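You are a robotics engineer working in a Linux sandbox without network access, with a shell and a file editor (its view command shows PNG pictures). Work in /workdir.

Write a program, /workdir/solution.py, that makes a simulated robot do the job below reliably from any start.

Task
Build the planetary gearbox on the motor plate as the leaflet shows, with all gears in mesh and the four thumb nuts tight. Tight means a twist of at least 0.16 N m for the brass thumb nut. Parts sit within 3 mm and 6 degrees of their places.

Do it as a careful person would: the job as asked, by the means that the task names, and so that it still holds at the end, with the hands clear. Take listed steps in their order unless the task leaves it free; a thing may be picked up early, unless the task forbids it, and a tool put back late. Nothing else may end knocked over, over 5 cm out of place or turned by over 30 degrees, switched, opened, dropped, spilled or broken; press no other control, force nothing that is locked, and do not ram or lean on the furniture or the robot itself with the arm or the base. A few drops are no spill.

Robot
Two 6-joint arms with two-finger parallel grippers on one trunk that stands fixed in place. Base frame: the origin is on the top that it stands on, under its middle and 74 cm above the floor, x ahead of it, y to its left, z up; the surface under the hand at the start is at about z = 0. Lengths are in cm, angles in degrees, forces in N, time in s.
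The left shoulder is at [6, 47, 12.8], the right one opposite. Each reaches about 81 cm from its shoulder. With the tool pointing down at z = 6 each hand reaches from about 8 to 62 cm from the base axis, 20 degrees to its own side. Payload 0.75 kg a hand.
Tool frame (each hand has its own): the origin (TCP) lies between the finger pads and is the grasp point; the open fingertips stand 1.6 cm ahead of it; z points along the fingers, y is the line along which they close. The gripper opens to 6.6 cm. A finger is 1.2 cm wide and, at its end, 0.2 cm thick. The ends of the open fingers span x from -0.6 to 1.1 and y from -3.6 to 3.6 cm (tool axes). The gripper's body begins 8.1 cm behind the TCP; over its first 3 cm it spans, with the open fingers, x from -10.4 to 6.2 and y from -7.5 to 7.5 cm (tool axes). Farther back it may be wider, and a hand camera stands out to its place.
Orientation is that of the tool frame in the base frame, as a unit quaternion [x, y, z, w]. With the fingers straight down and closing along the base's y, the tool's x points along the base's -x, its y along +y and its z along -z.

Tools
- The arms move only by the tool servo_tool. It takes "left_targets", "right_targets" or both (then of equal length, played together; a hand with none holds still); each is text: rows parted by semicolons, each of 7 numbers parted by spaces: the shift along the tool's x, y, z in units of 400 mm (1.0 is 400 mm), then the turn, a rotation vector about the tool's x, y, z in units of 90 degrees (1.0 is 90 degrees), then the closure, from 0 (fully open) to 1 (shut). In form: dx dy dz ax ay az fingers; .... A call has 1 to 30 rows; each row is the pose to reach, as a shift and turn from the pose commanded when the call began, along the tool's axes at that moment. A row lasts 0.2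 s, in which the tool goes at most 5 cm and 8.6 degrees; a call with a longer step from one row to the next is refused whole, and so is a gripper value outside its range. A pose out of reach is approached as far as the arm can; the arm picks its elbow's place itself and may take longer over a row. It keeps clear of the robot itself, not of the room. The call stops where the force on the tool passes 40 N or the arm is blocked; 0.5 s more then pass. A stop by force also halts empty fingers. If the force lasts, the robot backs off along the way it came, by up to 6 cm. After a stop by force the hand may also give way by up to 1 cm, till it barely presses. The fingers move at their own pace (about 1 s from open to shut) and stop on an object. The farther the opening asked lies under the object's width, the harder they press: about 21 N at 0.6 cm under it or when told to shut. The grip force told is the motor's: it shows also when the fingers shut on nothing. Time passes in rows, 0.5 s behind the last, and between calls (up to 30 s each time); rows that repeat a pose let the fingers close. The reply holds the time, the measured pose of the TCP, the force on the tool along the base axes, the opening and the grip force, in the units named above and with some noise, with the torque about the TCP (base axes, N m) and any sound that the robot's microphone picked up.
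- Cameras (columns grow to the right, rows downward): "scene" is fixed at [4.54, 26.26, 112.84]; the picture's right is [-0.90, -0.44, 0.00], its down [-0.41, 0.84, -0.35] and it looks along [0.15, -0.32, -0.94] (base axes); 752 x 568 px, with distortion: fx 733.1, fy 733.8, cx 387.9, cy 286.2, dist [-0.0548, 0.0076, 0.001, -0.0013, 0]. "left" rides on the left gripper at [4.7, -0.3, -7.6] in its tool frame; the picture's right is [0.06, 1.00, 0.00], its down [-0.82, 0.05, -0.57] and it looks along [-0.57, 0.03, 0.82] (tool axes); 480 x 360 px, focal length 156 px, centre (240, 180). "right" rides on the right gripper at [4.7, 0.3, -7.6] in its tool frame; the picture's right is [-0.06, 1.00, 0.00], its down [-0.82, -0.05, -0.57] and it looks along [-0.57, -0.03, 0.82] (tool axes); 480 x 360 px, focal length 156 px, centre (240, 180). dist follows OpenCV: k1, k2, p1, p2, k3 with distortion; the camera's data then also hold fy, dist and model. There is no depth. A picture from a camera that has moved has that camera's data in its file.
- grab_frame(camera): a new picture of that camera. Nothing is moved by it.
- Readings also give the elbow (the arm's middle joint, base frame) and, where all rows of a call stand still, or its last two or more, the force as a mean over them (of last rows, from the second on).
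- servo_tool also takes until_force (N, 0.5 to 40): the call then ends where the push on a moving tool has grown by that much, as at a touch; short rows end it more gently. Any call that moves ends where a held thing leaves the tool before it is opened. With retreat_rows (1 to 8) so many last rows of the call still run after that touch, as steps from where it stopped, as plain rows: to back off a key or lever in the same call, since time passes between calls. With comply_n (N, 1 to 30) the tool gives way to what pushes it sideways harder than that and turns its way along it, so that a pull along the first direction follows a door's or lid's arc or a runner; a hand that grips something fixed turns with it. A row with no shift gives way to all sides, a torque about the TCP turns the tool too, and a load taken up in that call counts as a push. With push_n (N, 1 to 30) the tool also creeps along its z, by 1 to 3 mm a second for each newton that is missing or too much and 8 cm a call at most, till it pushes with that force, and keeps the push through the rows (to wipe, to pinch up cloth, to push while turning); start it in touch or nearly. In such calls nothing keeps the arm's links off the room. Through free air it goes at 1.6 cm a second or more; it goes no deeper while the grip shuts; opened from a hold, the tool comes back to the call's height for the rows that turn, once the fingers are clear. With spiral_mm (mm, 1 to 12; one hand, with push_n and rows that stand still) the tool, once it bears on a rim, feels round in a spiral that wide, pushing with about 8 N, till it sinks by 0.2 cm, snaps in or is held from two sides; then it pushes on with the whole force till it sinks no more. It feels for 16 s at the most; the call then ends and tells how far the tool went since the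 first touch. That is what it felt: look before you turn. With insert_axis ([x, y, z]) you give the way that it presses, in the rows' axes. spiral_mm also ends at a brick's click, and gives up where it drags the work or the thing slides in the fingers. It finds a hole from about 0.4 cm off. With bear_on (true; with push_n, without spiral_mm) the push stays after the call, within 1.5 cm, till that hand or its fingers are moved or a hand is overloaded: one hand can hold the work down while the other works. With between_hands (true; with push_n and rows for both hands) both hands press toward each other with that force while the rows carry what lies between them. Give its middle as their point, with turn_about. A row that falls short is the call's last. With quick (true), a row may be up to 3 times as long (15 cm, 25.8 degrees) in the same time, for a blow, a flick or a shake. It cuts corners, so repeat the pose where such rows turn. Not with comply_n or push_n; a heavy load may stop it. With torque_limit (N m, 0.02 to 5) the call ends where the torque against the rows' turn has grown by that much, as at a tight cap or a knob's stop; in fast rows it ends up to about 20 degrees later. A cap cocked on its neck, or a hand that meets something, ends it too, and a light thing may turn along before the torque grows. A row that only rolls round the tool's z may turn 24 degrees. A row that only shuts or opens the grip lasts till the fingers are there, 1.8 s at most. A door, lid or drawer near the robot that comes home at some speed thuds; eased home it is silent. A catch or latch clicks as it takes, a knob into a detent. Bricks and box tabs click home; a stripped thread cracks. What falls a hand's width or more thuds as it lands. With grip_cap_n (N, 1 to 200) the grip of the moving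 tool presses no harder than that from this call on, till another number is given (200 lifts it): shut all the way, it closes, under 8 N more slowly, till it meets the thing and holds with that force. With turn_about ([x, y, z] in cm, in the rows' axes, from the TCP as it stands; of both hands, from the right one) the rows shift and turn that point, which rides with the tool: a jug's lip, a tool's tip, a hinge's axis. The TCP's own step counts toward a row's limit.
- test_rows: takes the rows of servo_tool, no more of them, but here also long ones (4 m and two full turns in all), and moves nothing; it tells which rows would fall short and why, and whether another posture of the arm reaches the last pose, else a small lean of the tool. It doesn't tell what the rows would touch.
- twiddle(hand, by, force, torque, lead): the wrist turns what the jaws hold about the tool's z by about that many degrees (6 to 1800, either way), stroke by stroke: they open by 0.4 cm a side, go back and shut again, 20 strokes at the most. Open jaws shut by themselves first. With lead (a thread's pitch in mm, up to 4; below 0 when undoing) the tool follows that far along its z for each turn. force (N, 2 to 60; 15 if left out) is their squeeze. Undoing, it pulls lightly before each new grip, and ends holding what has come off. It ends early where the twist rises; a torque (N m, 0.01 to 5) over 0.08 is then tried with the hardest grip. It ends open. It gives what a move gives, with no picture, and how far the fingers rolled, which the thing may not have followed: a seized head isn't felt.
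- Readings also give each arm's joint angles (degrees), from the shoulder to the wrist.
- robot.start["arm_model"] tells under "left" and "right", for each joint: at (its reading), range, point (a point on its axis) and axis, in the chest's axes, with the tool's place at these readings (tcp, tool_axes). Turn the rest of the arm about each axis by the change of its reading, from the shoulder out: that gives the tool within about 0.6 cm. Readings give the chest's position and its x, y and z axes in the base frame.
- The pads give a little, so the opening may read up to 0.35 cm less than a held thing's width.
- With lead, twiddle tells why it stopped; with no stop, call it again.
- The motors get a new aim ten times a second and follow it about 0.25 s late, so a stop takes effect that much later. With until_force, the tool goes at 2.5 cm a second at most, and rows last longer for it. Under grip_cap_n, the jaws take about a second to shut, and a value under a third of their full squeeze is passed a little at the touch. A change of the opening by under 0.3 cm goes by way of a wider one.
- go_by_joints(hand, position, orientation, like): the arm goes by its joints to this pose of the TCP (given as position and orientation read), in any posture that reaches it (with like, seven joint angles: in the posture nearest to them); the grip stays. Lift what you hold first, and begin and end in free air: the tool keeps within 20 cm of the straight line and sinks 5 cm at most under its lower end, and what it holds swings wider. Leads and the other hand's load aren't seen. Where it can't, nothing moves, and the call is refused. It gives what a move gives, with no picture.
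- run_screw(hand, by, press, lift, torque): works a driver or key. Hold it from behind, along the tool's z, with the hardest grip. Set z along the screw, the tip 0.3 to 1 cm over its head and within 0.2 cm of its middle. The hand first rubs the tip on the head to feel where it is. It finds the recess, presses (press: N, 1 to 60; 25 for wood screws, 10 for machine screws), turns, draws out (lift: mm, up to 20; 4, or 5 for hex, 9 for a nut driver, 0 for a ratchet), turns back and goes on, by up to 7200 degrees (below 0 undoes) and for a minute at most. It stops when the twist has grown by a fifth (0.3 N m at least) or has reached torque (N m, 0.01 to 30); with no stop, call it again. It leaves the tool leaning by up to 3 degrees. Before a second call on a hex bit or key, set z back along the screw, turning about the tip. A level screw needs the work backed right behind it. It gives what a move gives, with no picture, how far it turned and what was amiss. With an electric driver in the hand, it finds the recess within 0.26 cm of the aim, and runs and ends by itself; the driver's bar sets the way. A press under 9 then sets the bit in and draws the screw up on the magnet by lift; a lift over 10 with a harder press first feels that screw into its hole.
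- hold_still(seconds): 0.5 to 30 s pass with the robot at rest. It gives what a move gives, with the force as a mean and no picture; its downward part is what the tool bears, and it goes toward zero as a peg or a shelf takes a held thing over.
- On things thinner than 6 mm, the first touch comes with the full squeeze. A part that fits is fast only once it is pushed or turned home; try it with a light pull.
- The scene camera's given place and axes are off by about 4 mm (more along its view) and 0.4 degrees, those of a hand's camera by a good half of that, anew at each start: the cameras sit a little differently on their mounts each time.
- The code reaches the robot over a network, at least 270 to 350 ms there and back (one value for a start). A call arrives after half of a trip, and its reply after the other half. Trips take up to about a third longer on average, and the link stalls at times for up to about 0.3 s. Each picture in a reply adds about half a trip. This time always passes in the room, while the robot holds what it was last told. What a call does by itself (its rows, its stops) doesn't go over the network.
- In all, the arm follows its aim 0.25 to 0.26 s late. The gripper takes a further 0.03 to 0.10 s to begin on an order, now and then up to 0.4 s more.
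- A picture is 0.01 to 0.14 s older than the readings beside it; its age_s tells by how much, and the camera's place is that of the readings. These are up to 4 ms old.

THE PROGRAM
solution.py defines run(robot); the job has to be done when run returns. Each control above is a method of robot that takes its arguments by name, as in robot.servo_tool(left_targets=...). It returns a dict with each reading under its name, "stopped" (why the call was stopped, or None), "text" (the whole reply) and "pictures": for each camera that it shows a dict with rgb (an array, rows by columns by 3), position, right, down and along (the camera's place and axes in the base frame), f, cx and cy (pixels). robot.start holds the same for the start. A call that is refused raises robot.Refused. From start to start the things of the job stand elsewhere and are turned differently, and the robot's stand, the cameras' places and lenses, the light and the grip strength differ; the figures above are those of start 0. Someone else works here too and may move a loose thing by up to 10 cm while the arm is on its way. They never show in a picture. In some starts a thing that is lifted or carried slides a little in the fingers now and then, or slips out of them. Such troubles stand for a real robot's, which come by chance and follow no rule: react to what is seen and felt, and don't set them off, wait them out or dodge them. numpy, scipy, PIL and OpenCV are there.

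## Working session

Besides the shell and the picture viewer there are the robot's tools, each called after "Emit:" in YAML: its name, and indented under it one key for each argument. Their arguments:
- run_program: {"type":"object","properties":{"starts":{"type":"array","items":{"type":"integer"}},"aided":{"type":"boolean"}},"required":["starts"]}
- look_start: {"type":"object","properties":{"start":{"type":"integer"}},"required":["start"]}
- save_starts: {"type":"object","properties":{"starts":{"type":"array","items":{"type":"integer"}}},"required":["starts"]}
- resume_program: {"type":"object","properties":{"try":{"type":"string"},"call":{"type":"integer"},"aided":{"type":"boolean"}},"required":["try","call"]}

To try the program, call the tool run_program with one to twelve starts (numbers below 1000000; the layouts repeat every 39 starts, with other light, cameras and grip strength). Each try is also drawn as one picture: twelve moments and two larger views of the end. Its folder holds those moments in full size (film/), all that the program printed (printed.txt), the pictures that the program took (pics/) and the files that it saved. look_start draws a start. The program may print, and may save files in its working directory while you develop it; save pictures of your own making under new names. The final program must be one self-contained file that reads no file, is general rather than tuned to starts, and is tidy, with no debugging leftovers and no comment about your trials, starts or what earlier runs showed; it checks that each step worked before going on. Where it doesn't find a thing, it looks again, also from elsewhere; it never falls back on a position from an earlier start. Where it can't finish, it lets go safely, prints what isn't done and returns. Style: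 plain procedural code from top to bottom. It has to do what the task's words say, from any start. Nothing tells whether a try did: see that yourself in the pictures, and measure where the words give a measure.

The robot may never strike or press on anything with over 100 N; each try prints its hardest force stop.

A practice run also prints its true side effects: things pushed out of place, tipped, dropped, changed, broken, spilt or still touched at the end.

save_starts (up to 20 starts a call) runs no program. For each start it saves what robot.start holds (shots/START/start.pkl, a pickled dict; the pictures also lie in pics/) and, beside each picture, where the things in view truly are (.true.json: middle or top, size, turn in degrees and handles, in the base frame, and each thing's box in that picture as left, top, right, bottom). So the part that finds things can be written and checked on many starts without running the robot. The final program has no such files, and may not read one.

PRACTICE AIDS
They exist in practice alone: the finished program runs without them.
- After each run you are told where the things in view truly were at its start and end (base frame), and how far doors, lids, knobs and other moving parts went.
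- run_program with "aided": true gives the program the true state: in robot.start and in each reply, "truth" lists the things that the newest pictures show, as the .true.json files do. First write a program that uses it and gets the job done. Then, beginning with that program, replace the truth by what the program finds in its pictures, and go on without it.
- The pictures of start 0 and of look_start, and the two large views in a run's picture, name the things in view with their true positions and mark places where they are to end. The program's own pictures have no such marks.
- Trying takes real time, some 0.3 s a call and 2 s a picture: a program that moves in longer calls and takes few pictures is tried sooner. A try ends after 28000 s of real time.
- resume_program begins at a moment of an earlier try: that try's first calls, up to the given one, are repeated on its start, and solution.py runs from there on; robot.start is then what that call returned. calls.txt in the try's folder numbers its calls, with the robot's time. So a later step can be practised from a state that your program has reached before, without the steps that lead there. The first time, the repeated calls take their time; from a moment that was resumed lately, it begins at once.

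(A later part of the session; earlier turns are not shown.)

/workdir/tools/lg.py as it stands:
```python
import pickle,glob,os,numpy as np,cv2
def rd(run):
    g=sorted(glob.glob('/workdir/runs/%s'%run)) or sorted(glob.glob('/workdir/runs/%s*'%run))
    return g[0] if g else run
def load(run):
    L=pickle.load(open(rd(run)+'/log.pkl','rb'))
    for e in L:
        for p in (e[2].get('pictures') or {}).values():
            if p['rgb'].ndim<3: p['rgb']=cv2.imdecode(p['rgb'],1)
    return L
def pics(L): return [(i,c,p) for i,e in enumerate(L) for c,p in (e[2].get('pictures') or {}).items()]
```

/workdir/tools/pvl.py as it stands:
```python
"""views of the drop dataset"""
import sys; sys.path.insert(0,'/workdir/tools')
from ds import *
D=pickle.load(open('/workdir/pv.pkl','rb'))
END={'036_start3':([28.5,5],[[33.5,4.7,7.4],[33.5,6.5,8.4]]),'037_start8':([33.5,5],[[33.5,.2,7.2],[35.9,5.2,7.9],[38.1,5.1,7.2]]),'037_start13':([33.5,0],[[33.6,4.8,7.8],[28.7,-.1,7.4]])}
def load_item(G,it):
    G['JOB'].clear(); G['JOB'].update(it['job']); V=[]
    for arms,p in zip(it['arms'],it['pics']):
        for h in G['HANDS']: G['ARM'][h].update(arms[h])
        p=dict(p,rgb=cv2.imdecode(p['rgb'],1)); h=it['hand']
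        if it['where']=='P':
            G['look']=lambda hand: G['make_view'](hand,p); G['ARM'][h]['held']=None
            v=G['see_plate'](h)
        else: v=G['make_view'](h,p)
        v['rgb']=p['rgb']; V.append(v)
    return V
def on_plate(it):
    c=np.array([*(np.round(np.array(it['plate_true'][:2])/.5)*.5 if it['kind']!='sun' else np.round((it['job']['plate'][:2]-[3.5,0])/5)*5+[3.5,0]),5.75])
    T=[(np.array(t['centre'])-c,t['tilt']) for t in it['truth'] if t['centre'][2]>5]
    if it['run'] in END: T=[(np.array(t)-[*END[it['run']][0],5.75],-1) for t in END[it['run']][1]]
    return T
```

```bash
cd /workdir; sed -n 140,232p runs/042_start25/trace.txt | cut -c1-230; cat runs/042_start25/printed.txt | tail -5 | cut -c1-600
```

```text
 193 t 353.6
 193 MOVE planet [ 39.22 -21.97] right (0, 0) 0 0.1 0 TRUE [39.1, -22.2] yaw 43.0 tilt 0 z 0.0
 195    rests ['0: 1.76 0.88', '90: 0.37 0.23', '180: 0.90 0.50'] 1.0
 195    locate [ 39.08 -22.    -0.01] 37.0 0.86 80 80 by [-0.13 -0.03 -0.01]
 197    rests ['0: 1.82 0.90', '90: 0.68 0.35', '180: 0.56 0.40'] 0.77
 197    locate [ 39.05 -22.02  -0.03] 37.0 0.95 80 80 by [-0.04 -0.02 -0.01]
 197    miss [0.08 0.02 0.09]
 200    held [ 0.22 -0.73 -0.   -0.03  0.   -0.01] 0.84 2.82
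 201 !! servo_tool stopped in row 9 (right hand): the held thing left the tool; the commanded pose is now the measured one {}
 201 LOST planet [ 39.18 -13.61  16.3 ] 0.0
 203     [([20.8, 0.9, 1.2], 0), ([30.9, -7.6, 7.1], 0), ([38.7, -22.5, 1.2], 0), ([32.2, -46.9, 1.2], 0)]
 203 t 372.0
 203 MOVE planet [ 32.12 -46.76] right (0, 0) 0 0.1 0 TRUE [32.2, -46.9] yaw -38.0 tilt 0 z 0.0
 206    rests ['0: 1.75 0.93', '90: 0.38 0.23', '180: 0.80 0.40'] 1.0
 206    locate [ 31.97 -46.74   0.23] 30.5 0.91 80 80 by [-0.15  0.02  0.23]
 208    rests ['0: 1.52 0.75', '90: 0.48 0.25', '180: 0.48 0.25'] 0.85
 208    locate [ 32.01 -46.76   0.13] 30.5 0.76 80 80 by [ 0.04 -0.03 -0.09]
 210    rests ['0: 1.78 0.95', '90: 0.50 0.28', '180: 0.50 0.25'] 0.85
 210    locate [ 32.01 -46.74   0.07] 30.5 0.88 80 80 by [ 0.    0.02 -0.06]
 210    miss [0.01 0.04 0.09]
 213    held [ 0.66 -0.63 -0.   -0.05  0.01  0.01] 0.75 2.79
 215    plate [-0.   -0.14  0.06  0.05 -0.02 -0.02] 4 0.98 106
 215    held [-0.45 -0.47  0.   -0.05 -0.01  0.  ] 0.89 2.79
 218    plate [ 0.05 -0.1  -0.02  0.05  0.03 -0.02] 4 0.96 97
 218    held [-0.55 -0.97 -0.   -0.08  0.02  0.13] 0.72 2.79
 218    above [-0.    0.07  2.66] TRUE [36.3, -2.2] yaw -26.0 tilt 1 z 8.3
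 219    worked [-0.14 -0.06  0.74] 0.85 [-2.0, -3.8, 0.4]
 221    plate [ 0.03 -0.23 -0.13  0.09  0.04 -0.01] 4 0.92 101
 221    down [-0.02  0.05  0.32] [4.0, 6.3, 1.7] TRUE [36.2, -2.3] yaw -26.0 tilt 1 z 5.9
 224    plate [-0.15 -0.18 -0.06  0.1  -0.04 -0.06] 4 1.0 127
 224    seated [0.   0.02 0.17] 0.79 TRUE [36.2, -2.3] yaw -26.0 tilt 0 z 6.0
 224 t 406.3
 224 MOVE planet [20.74  1.26] right (0, 0) 1 0.4 0 TRUE [20.8, 0.9] yaw 96.0 tilt 0 z 0.0
 226    rests ['0: 1.86 0.90', '90: 0.46 0.24', '180: 0.62 0.35'] 1.0
 226    locate [20.68  1.22  0.06] 17.9 0.92 80 80 by [-0.06 -0.04  0.06]
 228    rests ['0: 1.47 0.68', '90: 0.67 0.35', '180: 0.66 0.30'] 0.77
 228    locate [20.67  1.21  0.04] 17.9 0.72 80 80 by [-0.   -0.01 -0.02]
 228    miss [0.19 0.14 0.05]
 231    held [-0.71  0.27 -0.   -0.06 -0.04  0.08] 0.69 2.82
 234    plate [ 0.13 -0.01  0.01  0.01  0.02 -0.  ] 4 1.0 105
 234    held [ 0.2   0.51 -0.    0.14  0.01 -0.12] 0.72 2.81
 237    plate [ 0.09  0.01  0.04 -0.03  0.02 -0.02] 4 0.98 97
 237    held [ 0.05 -0.57 -0.    0.05 -0.04  0.07] 0.69 2.81
 237    above [ 0.09 -0.14  2.59] TRUE [30.8, -2.4] yaw -157.0 tilt 1 z 8.2
 238    worked [ 0.01 -0.03  0.87] 0.85 [0.4, -0.5, -0.2]
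 240    plate [ 0.09 -0.1  -0.06  0.02  0.01 -0.01] 4 0.91 97
 240    down [0.11 0.01 0.3 ] [2.5, 6.1, 1.3] TRUE [30.9, -2.3] yaw -156.0 tilt 1 z 5.9
 243    plate [ 0.06 -0.06 -0.01  0.02  0.01 -0.04] 4 1.0 128
 243    seated [ 0.03 -0.    0.14] 0.62 TRUE [30.9, -2.3] yaw -157.0 tilt 0 z 6.0
 243 t 437.7
 243 MOVE planet [49.91 28.52] left (0, 0) [array([18.,  0.,  0.])] 4.8 0 TRUE [36.2, -2.3] yaw -26.0 tilt 0 z 6.0
 247    rests ['0: 0.51 0.20', '90: 0.35 0.19', '180: 0.51 0.30'] 0.65
 247    locate [50.53 27.73 -0.06] -7.8 0.25 80 80 by [ 0.61 -0.79 -0.06]
 247    NOT THERE
 249    look round 0 1
 251    look round 100 1
 254    look round -100 1
 254 t 464.9
 258    plate [-0.25 -0.1  -0.05  0.03 -0.08 -0.  ] 4 0.79 161
 260    plate [-0.05  0.15  0.08 -0.05  0.02  0.07] 4 0.89 164
 262    plate [ 0.08 -0.03  0.05  0.01  0.06  0.03] 4 0.96 165
 264    plate [-0.18 -0.06 -0.01 -0.   -0.02 -0.02] 4 0.96 162
 266    plate [-0.13 -0.1  -0.01  0.05 -0.03 -0.02] 4 0.98 162
 266    strays [(np.float64(0.26), array([-2.9,  3.2,  3.3]), 30, 12), (np.float64(0.24), array([-4.4 , -3.  ,  3.15]), 30, 24), (np.float64(0.3), array([-3.35,  1.65,  2.8 ]), 18, 12), (np.float64(0.32), array([-2.9, -1.8,  2.5])
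 266    lies None
 266 STRAY planet 0.32 [-2.9 -1.8  2.5] 18 -0.0 5.8 [(array([-2.6,  2.4,  1.3]), 0), (array([-2.6, -2.9,  1.3]), 0), (array([2.7, 2.4, 1.3]), 0)]
 269    plate [-0.04 -0.13 -0.   -0.   -0.01  0.01] 4 0.97 149
 271    plate [ 0.03 -0.16 -0.07  0.02  0.05 -0.  ] 4 0.94 136
 272    miss [-0.01  0.02 -0.04] [-1.4, -3.7, -0.3]
 273    width 2.75 True
 274 ASIDE
 274    put [15. -9.  0.] 0.0
 279 t 523.6
 279 MOVE planet [15.11 -8.81] right (0, 0) 3 0.3 0 TRUE [14.6, -9.7] yaw 36.0 tilt 0 z 0.0
 281    rests ['0: 1.83 0.93', '90: 0.41 0.26', '180: 0.74 0.35'] 1.0
 281    locate [14.54 -9.33 -0.04] 76.6 0.91 80 80 by [-0.57 -0.52 -0.04]
 283    rests ['0: 1.83 0.85', '90: 0.72 0.35', '180: 0.96 0.45'] 0.81
 283    locate [14.55 -9.31 -0.04] 76.6 0.89 80 80 by [ 0.01  0.01 -0.01]
 283    miss [0.16 0.06 0.07]
 286    held [ 0.01 -0.19  0.   -0.09 -0.    0.04] 0.51 2.79
 288    plate [ 0.02 -0.01  0.08  0.01  0.05  0.05] 4 0.89 144
 288    held [ 0.34 -0.9  -0.   -0.03  0.02  0.  ] 0.75 2.77
 291    plate [ 0.08  0.01  0.01 -0.04  0.1  -0.  ] 3 0.89 124
 291    held [-0.11 -1.21 -0.    0.03 -0.02 -0.03] 0.62 2.77
 291    above [-0.05  0.09  2.26] TRUE [36.2, -7.6] yaw 105.0 tilt 1 z 8.0
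 292    worked [-0.14 -0.03  0.68] 0.85 [-1.9, -1.8, 0.1]
 294    plate [ 0.18  0.08  0.1  -0.05  0.09  0.01] 3 0.87 114
 294    down [0.03 0.02 0.14] [3.4, 4.2, 1.3] TRUE [36.2, -7.6] yaw 106.0 tilt 1 z 5.9
 297    plate [ 0.01 -0.02  0.04  0.    0.07  0.02] 4 0.91 140
 297    seated [ 0.07 -0.    0.26] 0.7 TRUE [36.2, -7.6] yaw 107.0 tilt 0 z 6.0
 297 KIND planet True
 297 t 551.6
 297 MOVE ring [17.85 14.15] left (0, 1) 0 0.3 0 TRUE [18.0, 13.7] yaw -170.0 tilt 0 z 0.0
```

```bash
cd /workdir; sed -n 130,215p runs/042_start26/trace.txt | cut -c1-230; cat tools/pics.py
```

```text
 183    plate [ 0.15 -0.22 -0.05  0.06  0.04  0.  ] 4 0.88 96
 183    down [-0.07 -0.02  0.12] [4.4, 6.5, 1.4] TRUE [36.1, -7.4] yaw -49.0 tilt 1 z 5.9
 186    plate [-0.01 -0.19 -0.05  0.07 -0.02 -0.01] 4 1.0 127
 186    seated [-0.1  -0.04  0.05] 0.76 TRUE [36.1, -7.4] yaw -49.0 tilt 0 z 6.0
 186 t 314.6
 186 MOVE planet [ 31.88 -25.39] right (0, 0) 2 0.0 0 TRUE [31.7, -25.1] yaw -168.0 tilt 0 z 0.0
 188    rests ['0: 0.38 0.15', '90: 0.17 0.14', '180: 0.28 0.15'] 0.9
 188    locate [ 32.16 -25.62  -0.07] 39.9 0.21 80 80 by [ 0.28 -0.23 -0.07]
 188    NOT THERE
 188 t 318.7
 188 MOVE planet [ 39.37 -39.24] right (0, 0) 2 0.0 0 TRUE [39.2, -38.8] yaw -104.0 tilt 0 z 0.0
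 190    rests ['0: 1.94 0.95', '90: 0.57 0.33', '180: 0.59 0.35'] 1.0
 190    locate [ 39.23 -39.22  -0.03] 13.1 0.95 80 80 by [-0.14  0.02 -0.03]
 192    rests ['0: 1.96 0.95', '90: 0.73 0.33', '180: 0.45 0.25'] 0.85
 192    locate [ 39.22 -39.23  -0.04] 13.1 0.96 80 80 by [-0.01 -0.01 -0.01]
 192    miss [0.02 0.05 0.02]
 195    held [-0.03 -0.75 -0.    0.02 -0.   -0.08] 0.88 2.86
 197    plate [-0.04  0.09  0.02 -0.04  0.01  0.02] 4 0.99 146
 197    held [ 0.23 -0.73 -0.    0.02  0.01 -0.07] 0.84 2.86
 200    plate [ 0.01  0.02 -0.    0.    0.04  0.02] 4 0.98 133
 200    held [ 0.07 -1.46 -0.    0.04  0.   -0.04] 0.81 2.86
 200    above [ 0.03 -0.11  2.33] TRUE [30.9, -12.8] yaw -69.0 tilt 1 z 8.1
 201    worked [-0.1  -0.02  0.73] 0.85 [0.6, 0.0, 0.8]
 203    plate [ 0.13  0.1   0.05 -0.02  0.06  0.04] 4 0.95 123
 203    down [0.   0.09 0.16] [2.9, 3.6, 1.3] TRUE [30.8, -12.6] yaw -69.0 tilt 1 z 5.9
 206    plate [-0.02  0.1   0.04 -0.04 -0.01  0.02] 4 0.98 148
 206    seated [-0.06 -0.05 -0.05] 0.76 TRUE [30.8, -12.7] yaw -56.0 tilt 0 z 6.0
 206 t 346.6
 206 MOVE planet [15.57 -0.93] right (0, 0) 1 0.3 0 TRUE [15.4, -0.7] yaw 66.0 tilt 0 z 0.0
 208    rests ['0: 1.82 0.93', '90: 0.38 0.23', '180: 0.79 0.55'] 1.0
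 208    locate [15.66 -1.01 -0.03] 78.3 0.84 80 80 by [ 0.09 -0.07 -0.03]
 210    rests ['0: 1.74 0.85', '90: 0.68 0.36', '180: 0.45 0.25'] 0.81
 210    locate [15.65 -0.99 -0.09] 78.3 0.84 80 80 by [-0.01  0.01 -0.07]
 210    miss [0.05 0.06 0.09]
 213    held [-0.59 -0.3   0.    0.04 -0.01 -0.06] 0.75 2.87
 215    plate [ 0.09  0.   -0.03  0.01  0.01 -0.  ] 3 1.0 97
 215    held [-1.19 -0.17  0.    0.02 -0.02 -0.04] 0.52 2.87
 218    plate [ 0.06  0.06 -0.01 -0.05  0.03 -0.03] 3 1.0 78
 218    held [-0.22 -0.81  0.    0.04 -0.   -0.06] 0.61 2.87
 218    above [ 0.03 -0.01  2.23] TRUE [30.9, -7.3] yaw 93.0 tilt 1 z 7.9
 219    worked [-0.07 -0.08  0.79] 0.85 [-0.5, -1.6, 0.9]
 221    plate [ 0.08  0.16 -0.04 -0.08  0.03 -0.01] 3 0.84 83
 221    down [ 0.06 -0.05  0.15] [3.1, 4.3, 1.4] TRUE [30.9, -7.4] yaw 93.0 tilt 1 z 5.9
 224    plate [ 0.02  0.1  -0.   -0.06  0.01 -0.04] 3 1.0 109
 224    seated [ 0.04 -0.08  0.08] 0.8 TRUE [30.9, -7.4] yaw 93.0 tilt 0 z 6.0
 224 t 374.9
 224 MOVE planet [ 26.95 -27.38] right (0, 0) 3 2.4 0 TRUE [24.6, -28.0] yaw -170.0 tilt 0 z 0.0
 226    rests ['0: 0.54 0.28', '90: 0.36 0.20', '180: 0.23 0.20'] 0.65
 226    locate [ 25.37 -28.12  -0.05] 88.1 0.32 80 80 by [-1.59 -0.74 -0.05]
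 226    NOT THERE
 228    look round 0 1
 230    look round 100 1
 233    look round -100 1
 233 t 395.1
 233 SURVEY
 277 t 464.1
 277 MOVE planet [ 23.49 -54.53] right (0, 0) 3 2.7 0 TRUE [24.6, -28.0] yaw -170.0 tilt 0 z 0.0
 279    rests ['0: 0.90 0.42', '90: 0.30 0.16', '180: 0.76 0.35'] 1.0
 279    locate [ 22.9  -54.95   0.41] 66.7 0.45 80 80 by [-0.59 -0.42  0.41]
 279    NOT THERE
 281    look round 0 1
 283    look round 100 1
 286    look round -100 1
 286 t 490.0
 290    plate [-0.1  -0.04 -0.04  0.03 -0.06 -0.01] 4 0.83 164
 292    plate [ 0.02  0.16  0.11 -0.08  0.04  0.08] 4 0.98 165
 294    plate [ 0.1   0.08  0.06 -0.02  0.04  0.03] 4 0.96 166
 296    plate [ 0.01 -0.05 -0.03  0.03  0.05 -0.01] 4 0.98 164
 298    plate [ 0.01 -0.05 -0.07  0.01 -0.    0.02] 4 0.96 164
 298    strays [(np.float64(0.28), array([-2.7 ,  3.3 ,  3.35]), 30, 312), (np.float64(0.29), array([-3.35,  1.4 ,  2.8 ]), 18, 24), (np.float64(0.3), array([-3.8 , -2.65,  1.6 ]), 48, 0), (np.float64(0.28), array([-3.45, -1.5 ,  
 298    lies None
 298 STRAY planet 0.3 [-3.8  -2.65  1.6 ] 48 1.2 5.7 [(array([2.5, 2.9, 1.3]), 0), (array([-2.9, -2.4,  1.3]), 0), (array([-2.8,  2.9,  1.3]), 0)]
 300    plate [ 0.06  0.01  0.13 -0.01  0.06  0.06] 4 0.86 168
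 302    plate [-0.02  0.05  0.18  0.03  0.04  0.05] 4 0.64 136
 303    miss [-0.03  0.05  0.06] [-1.4, -1.9, 0.2]
 304 !! servo_tool stopped in row 3 (right hand): the held thing left the tool; the commanded pose is now the measured one {}
 305    width 5.66 False
 306 t 538.9
 306 MOVE planet [53.74 20.65] left (10, 0) [array([18., -3.,  0.])] 6.0 0 TRUE [36.2, -7.2] yaw -41.0 tilt 0 z 6.0
 310    rests ['0: 0.76 0.38', '90: 0.42 0.25', '180: 0.39 0.25'] 0.52
 310    locate [54.3  19.36 -0.06] 1.1 0.3 80 80 by [ 0.57 -1.3  -0.06]
 310    NOT THERE
 312    look round 0 1
 314    look round 100 1
 317    look round -100 1
 317 t 564.7
"""pics.py cols scale run:call ... : the pictures of these calls"""
import sys; sys.path.insert(0,'/workdir/tools')
from ds import *
ims=[];lab=[];C={}
for a in sys.argv[3:]:
    run,call=a.split(':')
    if run not in C: C[run]=pickle.load(open(rd(run)+'/log.pkl','rb'))
    for c,p in C[run][int(call)][2]['pictures'].items():
        if int(call)==0 and c!='scene': continue
        im=p['rgb'] if p['rgb'].ndim==3 else cv2.imdecode(p['rgb'],1)
        if im.shape[1]>480 and len(sys.argv)>4: im=cv2.resize(im,(480,362),interpolation=cv2.INTER_AREA)[:360]
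        ims.append(im[...,::-1]); lab.append(a)
mont(ims,'/workdir/view/a.png',int(sys.argv[1]),float(sys.argv[2]),lab)
```

```bash
cd /workdir; sed -n 160,182p runs/042_start23/trace.txt | cut -c1-230; sed -n 250,280p runs/042_start23/trace.txt | cut -c1-200;  sed -n 20,40p runs/042_start24/trace.txt | cut -c1-230; sed -n 595,640p runs/042_start27/trace.txt | cut -c1-200
```

```text
 238    plate [-0.09 -0.13 -0.04 -0.01  0.01 -0.04] 4 1.0 119
 238    seated [-0.01  0.05  0.13] 0.89 TRUE [36.2, 17.3] yaw 178.0 tilt 0 z 6.0
 238 t 468.7
 238 MOVE bearing [ 23.56 -24.93] right (-10, 0) [array([15., -6.,  0.])] 4.9 0 TRUE [33.1, 16.8] yaw -74.0 tilt 90 z 5.5
 241    rests ['0: 0.84 0.38', '90: 1.55 0.79'] 0.71
 241    FALLEN 90.0 [ 23.43 -25.51   0.06   4.9 ]
 241    NOT THERE
 241 t 478.1
 241 MOVE bearing [ 23.43 -25.51] right (-35, 0) [] 2.0 90 TRUE [33.1, 16.8] yaw -74.0 tilt 90 z 5.5
 243    locate [ 23.31 -25.06  -0.02] 442.3 0.61 56 56 by [-0.12  0.45 -0.02]
 245    locate [ 23.41 -24.99  -0.01] 460.4 0.71 56 56 by [0.1  0.07 0.01]
 245    miss [0.09 0.19 0.04]
 246    NOT HELD 2.88
 248 t 491.2
 248 MOVE bearing [ 23.31 -25.06] right (-35, 0) [] 4.0 90 TRUE [33.1, 16.8] yaw -74.0 tilt 90 z 5.5
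 250    locate [ 23.5  -25.82  -0.  ] 442.0 0.42 96 96 by [ 0.19 -0.76 -0.  ]
 250    NOT THERE
 252    look round 0 1
 254    look round 100 1
 257    look round -100 1
 257 t 510.5
 260    plate [-0.2  -0.14 -0.04  0.14 -0.05 -0.04] 4 0.94 164
 262    plate [-0.03  0.15  0.06 -0.    0.01 -0.01] 4 0.95 163
 417 t 825.1
 417 MOVE bearing [ 22.8  -25.67] right (-10, 0) [array([15., -6.,  0.])] 11.0 0 TRUE [33.1, 16.8] yaw -74.0 tilt 90 z 5.5
 421    rests ['0: 0.81 0.33', '90: 1.44 0.71'] 0.69
 421    FALLEN 90.0 [ 22.77 -25.95   0.05   4.54]
 421    NOT THERE
 421 t 841.5
 421 MOVE bearing [ 22.77 -25.95] right (-35, 0) [] 2.0 90 TRUE [33.1, 16.8] yaw -74.0 tilt 90 z 5.5
 423    locate [ 23.2  -25.76  -0.01] 441.5 0.62 56 56 by [ 0.43  0.19 -0.01]
 425    locate [ 23.17 -25.68   0.12] 442.3 0.7 56 56 by [-0.02  0.07  0.12]
 425    miss [0.04 0.06 0.1 ]
 426    NOT HELD 2.88
 428 t 853.7
 428 MOVE bearing [ 23.2  -25.76] right (-35, 0) [] 4.0 90 TRUE [33.1, 16.8] yaw -74.0 tilt 90 z 5.5
 430    locate [ 23.34 -25.53   0.02] 423.3 0.52 56 56 by [0.14 0.23 0.02]
 430    NOT THERE
 432    look round 0 1
 434    look round 100 1
 437    look round -100 1
 437 t 872.1
 437 SURVEY
 481 t 943.6
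 481 MOVE bearing [ 23.22 -25.84] right (-10, 0) [array([15., -6.,  0.])] 7.2 0 TRUE [33.1, 16.8] yaw -74.0 tilt 90 z 5.5
 483    rests ['0: 0.80 0.35', '90: 1.55 0.77'] 0.61
 483    FALLEN 90.0 [ 23.72 -25.02  -0.02   1.41]
 483    NOT THERE
 483 t 952.8
 483 MOVE bearing [ 23.72 -25.02] right (-35, 0) [] 2.0 90 TRUE [33.1, 16.8] yaw -74.0 tilt 90 z 5.5
 485    locate [ 23.32 -25.59   0.01] 58.5 0.34 96 96 by [-0.41 -0.57  0.01]
 485    NOT THERE
 487    look round 0 1
 489    look round 100 1
  78    miss [0.08 0.1  0.22]
  81    held [ 0.04  1.56 -0.   -0.01  0.02 -0.09] 0.83 1.78
  83 TEST DROP sun
  83 LOST sun [34.3   1.12 15.85] 3.4
  87    look round 0 1
  89    look round 100 1
  92    look round -100 1
  92     [([51.8, -1.5, 1.7], 0)]
  92 t 181.8
  95    plate [-0.14  0.17  0.16 -0.1  -0.04 -0.02] 4 1.0 176
  97    plate [ 0.07  0.1   0.14 -0.    0.03  0.03] 4 0.98 163
  99    plate [ 0.05  0.1   0.08 -0.02  0.02  0.02] 4 0.95 163
 101    plate [-0.11  0.02 -0.02 -0.03 -0.01  0.03] 4 0.93 163
 103    plate [-0.25 -0.06  0.    0.04 -0.07 -0.02] 4 0.83 179
 103    strays [(np.float64(0.24), array([ 5.4 , -1.95,  5.4 ]), 60, 144), (np.float64(0.16), array([ 7.6 , -7.4 ,  2.65]), 150, 312), (np.float64(0.19), array([ 7.75, -4.45,  1.3 ]), 150, 300), (np.float64(0.12), array([ 6.25, -6
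 103    lies None
 103 STRAY sun 0.24 [ 5.4  -1.95  5.4 ] 60 -0.3 4.6 []
 103 t 204.7
 103 SURVEY
 147 t 285.8
 149    plate [-0.1   0.18  0.15 -0.09 -0.01 -0.01] 4 0.99 175
 925    seated [ 0.   -0.01 -0.17] 0.7 TRUE [30.8, 2.4] yaw 123.0 tilt 0 z 10.7
 925 t 1873.0
 925 MOVE nut [18.05 11.28] left (-35, 0) [] 0.3 90 TRUE [18.0, 11.6] yaw -176.0 tilt 90 z -0.1
 929    locate [18.25 11.27 -0.12] 96.2 0.71 90 90 by [ 0.2  -0.01 -0.12]
 931    locate [18.21 11.27 -0.1 ] 96.1 0.63 75 75 by [-0.04 -0.01  0.01]
 931    miss [0.04 0.13 0.01]
 933 ASIDE
 933    put [18. 12.  0.] 0.8
 939 t 1901.7
 939 MOVE nut [17.92 12.  ] left (0, 0) 0 0.3 0 TRUE [17.4, 12.3] yaw -10.0 tilt 0 z 0.0
 941    rests ['0: 1.64 0.95', '57: 0.89 0.52', '90: 0.85 0.45', '180: 1.04 0.59'] 1.0
 941    locate [17.53 11.95  0.04] -71.2 0.91 120 120 by [-0.39 -0.05  0.04]
 943    rests ['0: 1.55 0.91', '57: 0.87 0.56', '90: 0.74 0.45', '180: 0.84 0.50'] 1.0
 943    locate [17.58 11.96 -0.03] -71.2 0.8 120 120 by [ 0.04  0.   -0.07]
 943    miss [0.04 0.07 0.09]
 946    held [ 0.27  0.42  0.   -0.01  0.02 -0.05] 0.62 2.39
 947 !! servo_tool stopped in row 9 (left hand): the held thing left the tool; the commanded pose is now the measured one {}
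 947 LOST nut [23.89  9.11 16.65] 0.0
 948 !! servo_tool None {'heard': 'thud, thud'}
 952    look round 0 1
 954    look round 100 1
 957    look round -100 1
 957     [([36.2, 2.4, 11.5], 0), ([-35.6, -114.9, -72.7], 90), ([30.8, 7.7, 11.5], 0), ([30.8, 2.4, 11.5], 0)]
 957 t 1933.5
 960    plate [-0.1   0.05  0.2   0.08 -0.07 -0.  ] 3 0.74 106
 962    plate [-0.06  0.06  0.07  0.07 -0.01 -0.04] 3 0.8 95
 964    plate [-0.02  0.11  0.04  0.06  0.04  0.01] 2 0.74 90
 966    plate [-0.03  0.1   0.02  0.06  0.02  0.01] 2 0.71 115
 968    plate [-0.03  0.07  0.07  0.08  0.    0.02] 3 0.48 102
 968    strays [(np.float64(0.15), array([-2.6 ,  0.25,  3.45]), 120, 72), (np.float64(0.2), array([ 0.1, -2.7,  4.3]), 42, 108), (np.float64(0.19), array([ 4.7 , -0.05,  1.1 ]), 162, 108), (np.float6
 968    lies None
 968 STRAY nut 0.27 [2.7  0.2  4.85] 102 7.2 3.5 [(array([ 2.4, -2.4,  5.8]), 0), (array([-3. ,  2.9,  5.8]), 0), (array([-3. , -2.4,  5.8]), 0)]
 970    plate [-0.08 -0.02 -0.06  0.06  0.02  0.04] 3 0.64 106
 972    plate [-0.18  0.    0.03  0.04  0.01  0.02] 3 0.77 71
 973    miss [-0.11 -0.03  0.28] [-2.1, 2.9, 7.6]
 975    width 3.23 False
 976 t 1975.5
 979    plate [ 0.02  0.06  0.24  0.04 -0.04  0.01] 3 0.75 102
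 981    plate [-0.15  0.04  0.04  0.06 -0.04 -0.06] 3 0.81 95
 983    plate [-0.09  0.13 -0.06  0.06  0.03 -0.03] 2 0.73 89
 985    plate [ 0.03  0.03 -0.07  0.12  0.04  0.01] 2 0.73 114
 987    plate [ 0.03  0.1   0.08  0.08 -0.01  0.02] 3 0.47 103
 987    strays [(np.float64(0.21), array([-2.55,  0.5 ,  3.  ]), 42, 36), (np.float64(0.2), array([-0. , -2.7,  4.3]), 42, 144), (np.float64(0.17), array([4.6 , 0.15, 0.95]), 78, 0), (np.float64(0.26)
 987    lies None
 987 STRAY nut 0.26 [ 2.6  -0.    4.95] 102 4.3 3.5 [(array([ 2.4, -2.4,  5.8]), 0), (array([-3. ,  2.9,  5.8]), 0), (array([-3. , -2.4,  5.8]), 0)]
 990    plate [-0.13 -0.09  0.07 -0.02 -0.13 -0.07] 2 0.69 61
```

```bash
cd /workdir; cat tools/ds.py; cat tools/pvs.py; cat tools/pvg.py | head -40
```

```text
"""load a run's views with its final calibration into the program's namespace"""
import sys,os,glob,pickle,numpy as np,cv2
sys.path.insert(0,'/workdir/tools')
from lg import *; from mont import mont
np.set_printoptions(precision=2,suppress=True,linewidth=200)
def prog(files=None):
    G={}
    files=files or sorted(glob.glob('/workdir/src/[a-y]_*.py'))
    exec(compile(''.join(open(f).read() for f in files),'prog','exec'),G); G['say']=lambda *a:None
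    return G
KIND={'sun gear':'sun','planet gear':'planet','pin spacer':'spacer','planet bearing':'bearing','ring gear':'ring','cross brace':'brace','brass thumb nut':'nut'}
def truth(L,upto=70):
    T=[]
    for e in L[:upto]:
        for t in e[2].get('truth') or []:
            if t['name'] in KIND and not any(k==KIND[t['name']] and np.hypot(*(p[:2]-t['centre'][:2]))<1 for k,p in T): T.append((KIND[t['name']],np.array(t['centre'])))
    return T
def views(G,run,upto=70):
    L=load(run)[:upto]
    class R: start=L[0][2]
    G['set_up'](R)
    for h in G['HANDS']: G['ARM'][h].update(L[-1][3][h]); G['ARM'][h]['width']=6.6
    G['JOB']['plate']=L[-1][4]
    V=[]
    for i,c,p in pics(L):
        v=G['plain_view'](c,p) if c=='scene' else G['make_view'](c,p)
        v['name']=c; v['i']=i; v['rgb']=p['rgb']; V.append(v)
    return L,V
from pvl import *
G=prog(); globals().update({k:v for k,v in G.items() if not k.startswith('__')})
def spots_of(views,kind,mode,sigma,n=6):
    span, shades = np.arange(-7.5, 7.6, 0.3), []
    spots = grid(span, span, np.arange(0.6, 6.1, 0.3))
    room = np.min([spots[:, 2], *post_gaps(spots, gearbox_posts())], 0)
    spots = spots[(room > 0.4) & (room < radius_of(kind) + 0.7)]
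    for view in views:
        if 'sight' not in view: view['sight']=in_sight(view, spots)
        im=-mask_of(view,kind) if mode=='mask' else view['image'] @ np.float32([-0.6,1.6,-1] if kind == 'bearing' else LOOKS[kind][0])
        if mode=='log': im=np.log(view['image']+10) @ np.float32([-0.6,1.6,-1] if kind == 'bearing' else LOOKS[kind][0]-LOOKS[kind][0].mean()*(kind!='spacer'))
        shade = cv2.GaussianBlur(np.float32(im), (0, 0), sigma)
        shade = np.concatenate([sample(shade, project(view, view['camera'], some)[None])[0] for some in np.array_split(spots, 4)])
        shades.append(np.where(view['sight'], shade, np.nan))
    shades = (np.nansum(shades, 0) + 0.5 * np.nanmedian(shades)) / (np.isfinite(shades).sum(0) + 0.5)
    best = []
    for _ in range(n):
        best.append(spots[shades.argmin()])
        shades[np.linalg.norm(spots - best[-1], axis=1) < 1.2] = np.inf
    return np.array(best)
for i,it in enumerate(D):
    if it['where']!='P': continue
    V=load_item(G,it); T=on_plate(it)
    T=[t for t in T if min(np.hypot(*(t[0][:2]-seat_of(it['kind'],k)[:2])) for k in range(4))>0.3]
    if not T: continue
    out='%2d %-7s %s'%(i,it['kind'],' '.join('%s/%d'%(np.round(t[0],1),t[1]) for t in T))
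    for mode,sigma in (('mask',3),('mask',6),('tint',3),('log',3),('log',6)):
        S=spots_of(V,it['kind'],mode,sigma)
        d=np.min([np.linalg.norm(S-t[0],axis=1) for t in T],0)
        k=np.flatnonzero(d<0.9)
        out+=' | '+('%d %.1f'%(k[0],d[k[0]]) if len(k) else '- %.1f'%d.min())
    print(out,flush=True)
from pvl import *
import time
G=prog(); globals().update({k:v for k,v in G.items() if not k.startswith('__')}); half=int(sys.argv[1])
for i,it in [x for x in enumerate(D) if x[1]['where']=='P'][half::2]:
    V=load_item(G,it); T=on_plate(it); JOB['room']=np.full((24,len(MAP_X),len(MAP_Y)),30.); t=time.process_time(); s,m,tilt,turn=stray_pose(V,it['kind']); t1=time.process_time()
    cost,hold,opening=stray_grasp(it['hand'],it['kind'],plate_frame()@about_middle(it['kind'],m,tilt,turn)); t2=time.process_time()
    tool=about_middle(it['kind'],m,tilt,turn)@hold
    e=min(T,key=lambda x:np.linalg.norm(x[0]-m),default=None)
    print(i,it['kind'][:3],len(T),'%.0f+%.0fs'%(t1-t,t2-t1),'%.2f'%s,np.round(m,1),round(tilt/DEG),'ok %.1f/%d'%(np.linalg.norm(m-e[0]),e[1]) if e and np.linalg.norm(e[0]-m)<.8 else 'x','cost %.1f open %.1f lean %d tip %.1f'%(cost,opening,np.arccos(np.clip(-tool[2,2],-1,1))/DEG+.5,apply(tool,[0.35,0,TIP])[2]),flush=True)
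```

```bash
cd /workdir; rm -f view/a.png; python tools/pics.py 3 1 042_start23:241 042_start23:243 042_start23:245 042_start24:87 042_start24:89 042_start24:92; cat tools/pvl.py
```

```text
"""views of the drop dataset"""
import sys; sys.path.insert(0,'/workdir/tools')
from ds import *
D=pickle.load(open('/workdir/pv.pkl','rb'))
END={'036_start3':([28.5,5],[[33.5,4.7,7.4],[33.5,6.5,8.4]]),'037_start8':([33.5,5],[[33.5,.2,7.2],[35.9,5.2,7.9],[38.1,5.1,7.2]]),'037_start13':([33.5,0],[[33.6,4.8,7.8],[28.7,-.1,7.4]])}
def load_item(G,it):
    G['JOB'].clear(); G['JOB'].update(it['job']); V=[]
    for arms,p in zip(it['arms'],it['pics']):
        for h in G['HANDS']: G['ARM'][h].update(arms[h])
        p=dict(p,rgb=cv2.imdecode(p['rgb'],1)); h=it['hand']
        if it['where']=='P':
            G['look']=lambda hand: G['make_view'](hand,p); G['ARM'][h]['held']=None
            v=G['see_plate'](h)
        else: v=G['make_view'](h,p)
        v['rgb']=p['rgb']; V.append(v)
    return V
def on_plate(it):
    c=np.array([*(np.round(np.array(it['plate_true'][:2])/.5)*.5 if it['kind']!='sun' else np.round((it['job']['plate'][:2]-[3.5,0])/5)*5+[3.5,0]),5.75])
    T=[(np.array(t['centre'])-c,t['tilt']) for t in it['truth'] if t['centre'][2]>5]
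    if it['run'] in END: T=[(np.array(t)-[*END[it['run']][0],5.75],-1) for t in END[it['run']][1]]
    return T
```

View /workdir/view/a.png

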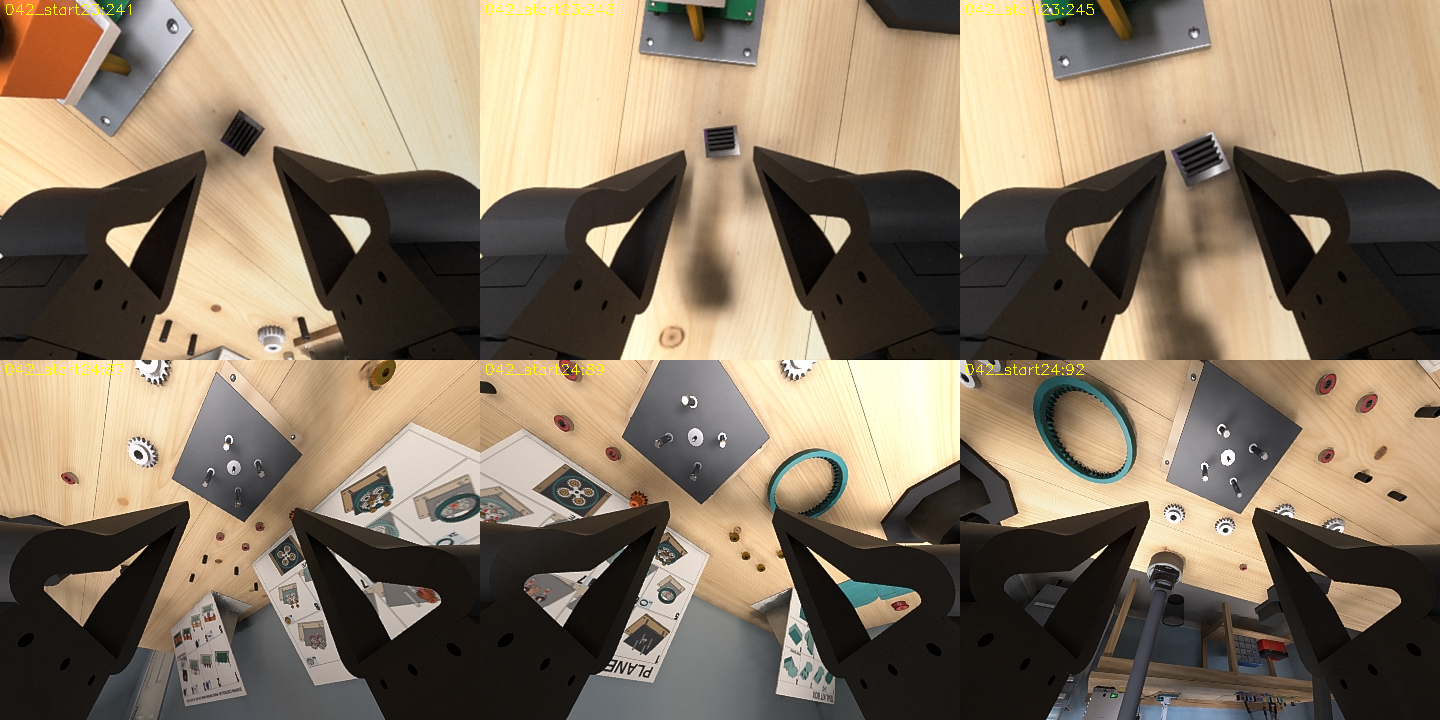

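```bash
cd /workdir; cp -r src src_042; (timeout 560 python tools/pvg.py 0 > /tmp/g0.txt 2>&1 & timeout 560 python tools/pvg.py 1 > /tmp/g1.txt 2>&1; wait); sort -n /tmp/g0.txt /tmp/g1.txt | cut -c1-110 > /tmp/before.txt; cat /tmp/before.txt
```

```text
0 spa 0 2+0s 0.36 [ 5.1 -1.9  1.7] 30 x cost 3.2 open 3.3 lean 0 tip 1.8
1 spa 1 2+0s 0.42 [-0.1  4.7  1.8] 78 ok 0.3/117 cost 1.3 open 2.7 lean 0 tip 1.8
2 spa 2 2+0s 0.53 [-0.4  1.7  2.4] 168 ok 0.4/0 cost 4.6 open 2.4 lean 20 tip 2.1
3 nut 1 3+0s 0.40 [0.2 4.6 1.6] 138 ok 0.5/123 cost 3.0 open 3.4 lean 20 tip 1.3
4 nut 2 3+0s 0.40 [0.4 5.3 2. ] 132 ok 0.6/122 cost 1.6 open 3.4 lean 20 tip 1.5
5 nut 3 3+0s 0.57 [ 1.6 -0.3  5.6] 180 ok 0.1/179 cost 0.2 open 3.2 lean 20 tip 5.3
6 pla 0 3+0s 0.14 [-4.2 -4.7  2.2] 72 x cost -0.6 open 5.8 lean 0 tip 1.3
7 pla 0 3+0s 0.25 [ 5.9 -5.5  1.7] 12 x cost -0.2 open 5.8 lean 20 tip 0.5
8 pla 0 3+0s 0.13 [-2.5  4.7  1.3] 42 x cost -0.5 open 5.8 lean 0 tip 0.2
10 bea 1 2+0s 0.35 [-6.1 -0.8  1.2] 102 x cost 0.4 open 3.3 lean 0 tip 0.5
11 bea 1 2+0s 0.68 [-6.  -1.7  0.6] 180 ok 0.1/180 cost -0.1 open 3.0 lean 0 tip 0.1
12 bea 2 2+0s 0.65 [-6.1 -1.6  0.6] 0 ok 0.1/180 cost -0.3 open 3.0 lean 0 tip 0.2
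15 nut 2 3+0s 0.59 [1.8 1.5 5.8] 0 x cost -0.7 open 3.2 lean 0 tip 5.3
16 nut 2 3+0s 0.59 [1.7 1.4 5.8] -12 x cost -0.5 open 3.4 lean 0 tip 5.3
17 nut 2 3+0s 0.30 [5.  1.4 2.6] 120 ok 0.1/-1 cost 2.2 open 3.5 lean 0 tip 2.4
18 sun 0 2+0s 0.24 [ 3.8 -1.   5.7] 150 x cost -0.3 open 4.3 lean 20 tip 4.4
25 bea 0 2+0s 0.37 [ 0.2 -0.5  1.1] 72 x cost 6.6 open 3.2 lean 20 tip 1.0
26 bea 0 2+0s 0.35 [-0.2  0.5  2. ] 108 x cost 1.2 open 3.3 lean 0 tip 1.6
27 bea 1 2+0s 0.62 [-6.2 -3.8  0.6] -12 ok 0.2/0 cost -0.2 open 3.0 lean 0 tip 0.2
32 spa 1 2+0s 0.65 [-1.6 -0.1  2.5] 108 ok 0.1/70 cost 6.3 open 3.8 lean 0 tip 2.3
33 spa 2 2+0s 0.61 [-1.6 -0.1  2.5] 108 ok 0.1/70 cost 6.3 open 3.8 lean 0 tip 2.3
34 spa 3 2+0s 0.57 [-1.7 -0.2  2.5] 72 ok 0.1/70 cost 5.0 open 3.9 lean 20 tip 2.5
35 spa 0 2+0s 0.36 [-1.9 -5.3  2.2] 72 x cost 2.8 open 3.4 lean 0 tip 2.2
36 spa 1 2+0s 0.43 [-2.6 -0.4  2.1] 42 ok 0.7/62 cost 1.5 open 2.7 lean 0 tip 2.2
37 spa 1 2+0s 0.63 [-2.8 -0.2  2.7] 60 ok 0.1/62 cost -0.2 open 2.4 lean 0 tip 2.4
38 nut 2 3+0s 0.39 [-5.1 -0.6  2.2] 132 x cost 2.1 open 3.5 lean 0 tip 2.0
39 nut 2 3+0s 0.52 [0.2 4.9 2.1] 132 ok 0.2/-1 cost 1.8 open 3.5 lean 20 tip 1.6
40 nut 2 3+0s 0.52 [0.2 4.9 2.1] 132 ok 0.2/-1 cost 1.8 open 3.5 lean 20 tip 1.6
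41 spa 0 2+0s 0.38 [1.5 5.8 1.6] 72 x cost 5.2 open 3.9 lean 20 tip 1.3
42 spa 0 2+0s 0.35 [-0.   5.8  1.8] 90 x cost 5.1 open 2.9 lean 20 tip 1.8
43 spa 1 2+0s 0.35 [ 3.7 -0.3  2.1] 150 x cost 0.6 open 2.5 lean 20 tip 1.8
44 pla 0 3+0s 0.16 [-7.2 -3.8  2.4] 30 x cost -0.5 open 5.8 lean 0 tip 1.3
46 pla 0 3+0s 0.17 [-5.9 -5.7 -0.1] 192 x cost 0.1 open 5.8 lean 0 tip 0.3
49 pla 1 3+0s 0.20 [ 2.7 -2.6  5.6] 30 x cost -0.6 open 5.7 lean 0 tip 4.5
52 sun 1 2+0s 0.60 [-1.6 -1.9  3.3] 0 ok 0.7/26 cost -0.7 open 4.2 lean 0 tip 3.4
61 spa 1 2+0s 0.42 [-0.5  1.5  2.4] 138 ok 0.7/90 cost 5.7 open 3.6 lean 20 tip 2.1
62 spa 2 2+0s 0.40 [-1.2 -0.1  1.6] 60 x cost 16.9 open 3.9 lean 20 tip 1.6
63 spa 3 2+0s 0.57 [-2.  -1.1  3.3] 108 ok 0.2/86 cost -0.3 open 2.3 lean 0 tip 2.8
64 sun 0 3+0s 0.20 [2.8 4.  6.1] 150 x cost -0.2 open 5.4 lean 0 tip 4.8
74 bea 1 2+0s 0.66 [ 0.1 -4.9  0.6] 0 ok 0.1/0 cost -0.1 open 3.0 lean 0 tip 0.2
75 bea 2 2+0s 0.67 [-5.1 -6.3  0.6] 180 ok 0.1/180 cost -0.3 open 3.0 lean 0 tip 0.1
76 bea 3 2+0s 0.71 [-5.4 -3.3  0.6] 180 ok 0.1/0 cost -0.2 open 3.0 lean 0 tip 0.1
81 sun 1 2+0s 0.70 [-1.4 -1.1  3.4] 30 ok 0.0/32 cost -0.7 open 4.3 lean 0 tip 3.3
89 nut 3 3+0s 0.59 [ 1.7 -1.2  5.7] 0 x cost -0.6 open 3.2 lean 0 tip 5.3
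90 nut 3 3+0s 0.29 [5.4 0.3 1.9] 120 x cost 2.5 open 3.4 lean 0 tip 1.7
91 nut 3 3+0s 0.29 [5.3 0.1 1.9] 132 x cost 0.9 open 3.3 lean 0 tip 1.6
92 pla 0 3+0s 0.12 [-6.8 -4.7  1.8] 12 x cost -0.6 open 5.8 lean 0 tip 0.6
93 pla 0 3+0s 0.13 [-5.9  5.5  1. ] 108 x cost -0.1 open 5.8 lean 20 tip 0.6
95 pla 0 3+0s 0.19 [-6.7 -3.9  3.5] 18 x cost -0.7 open 5.8 lean 0 tip 2.3
```

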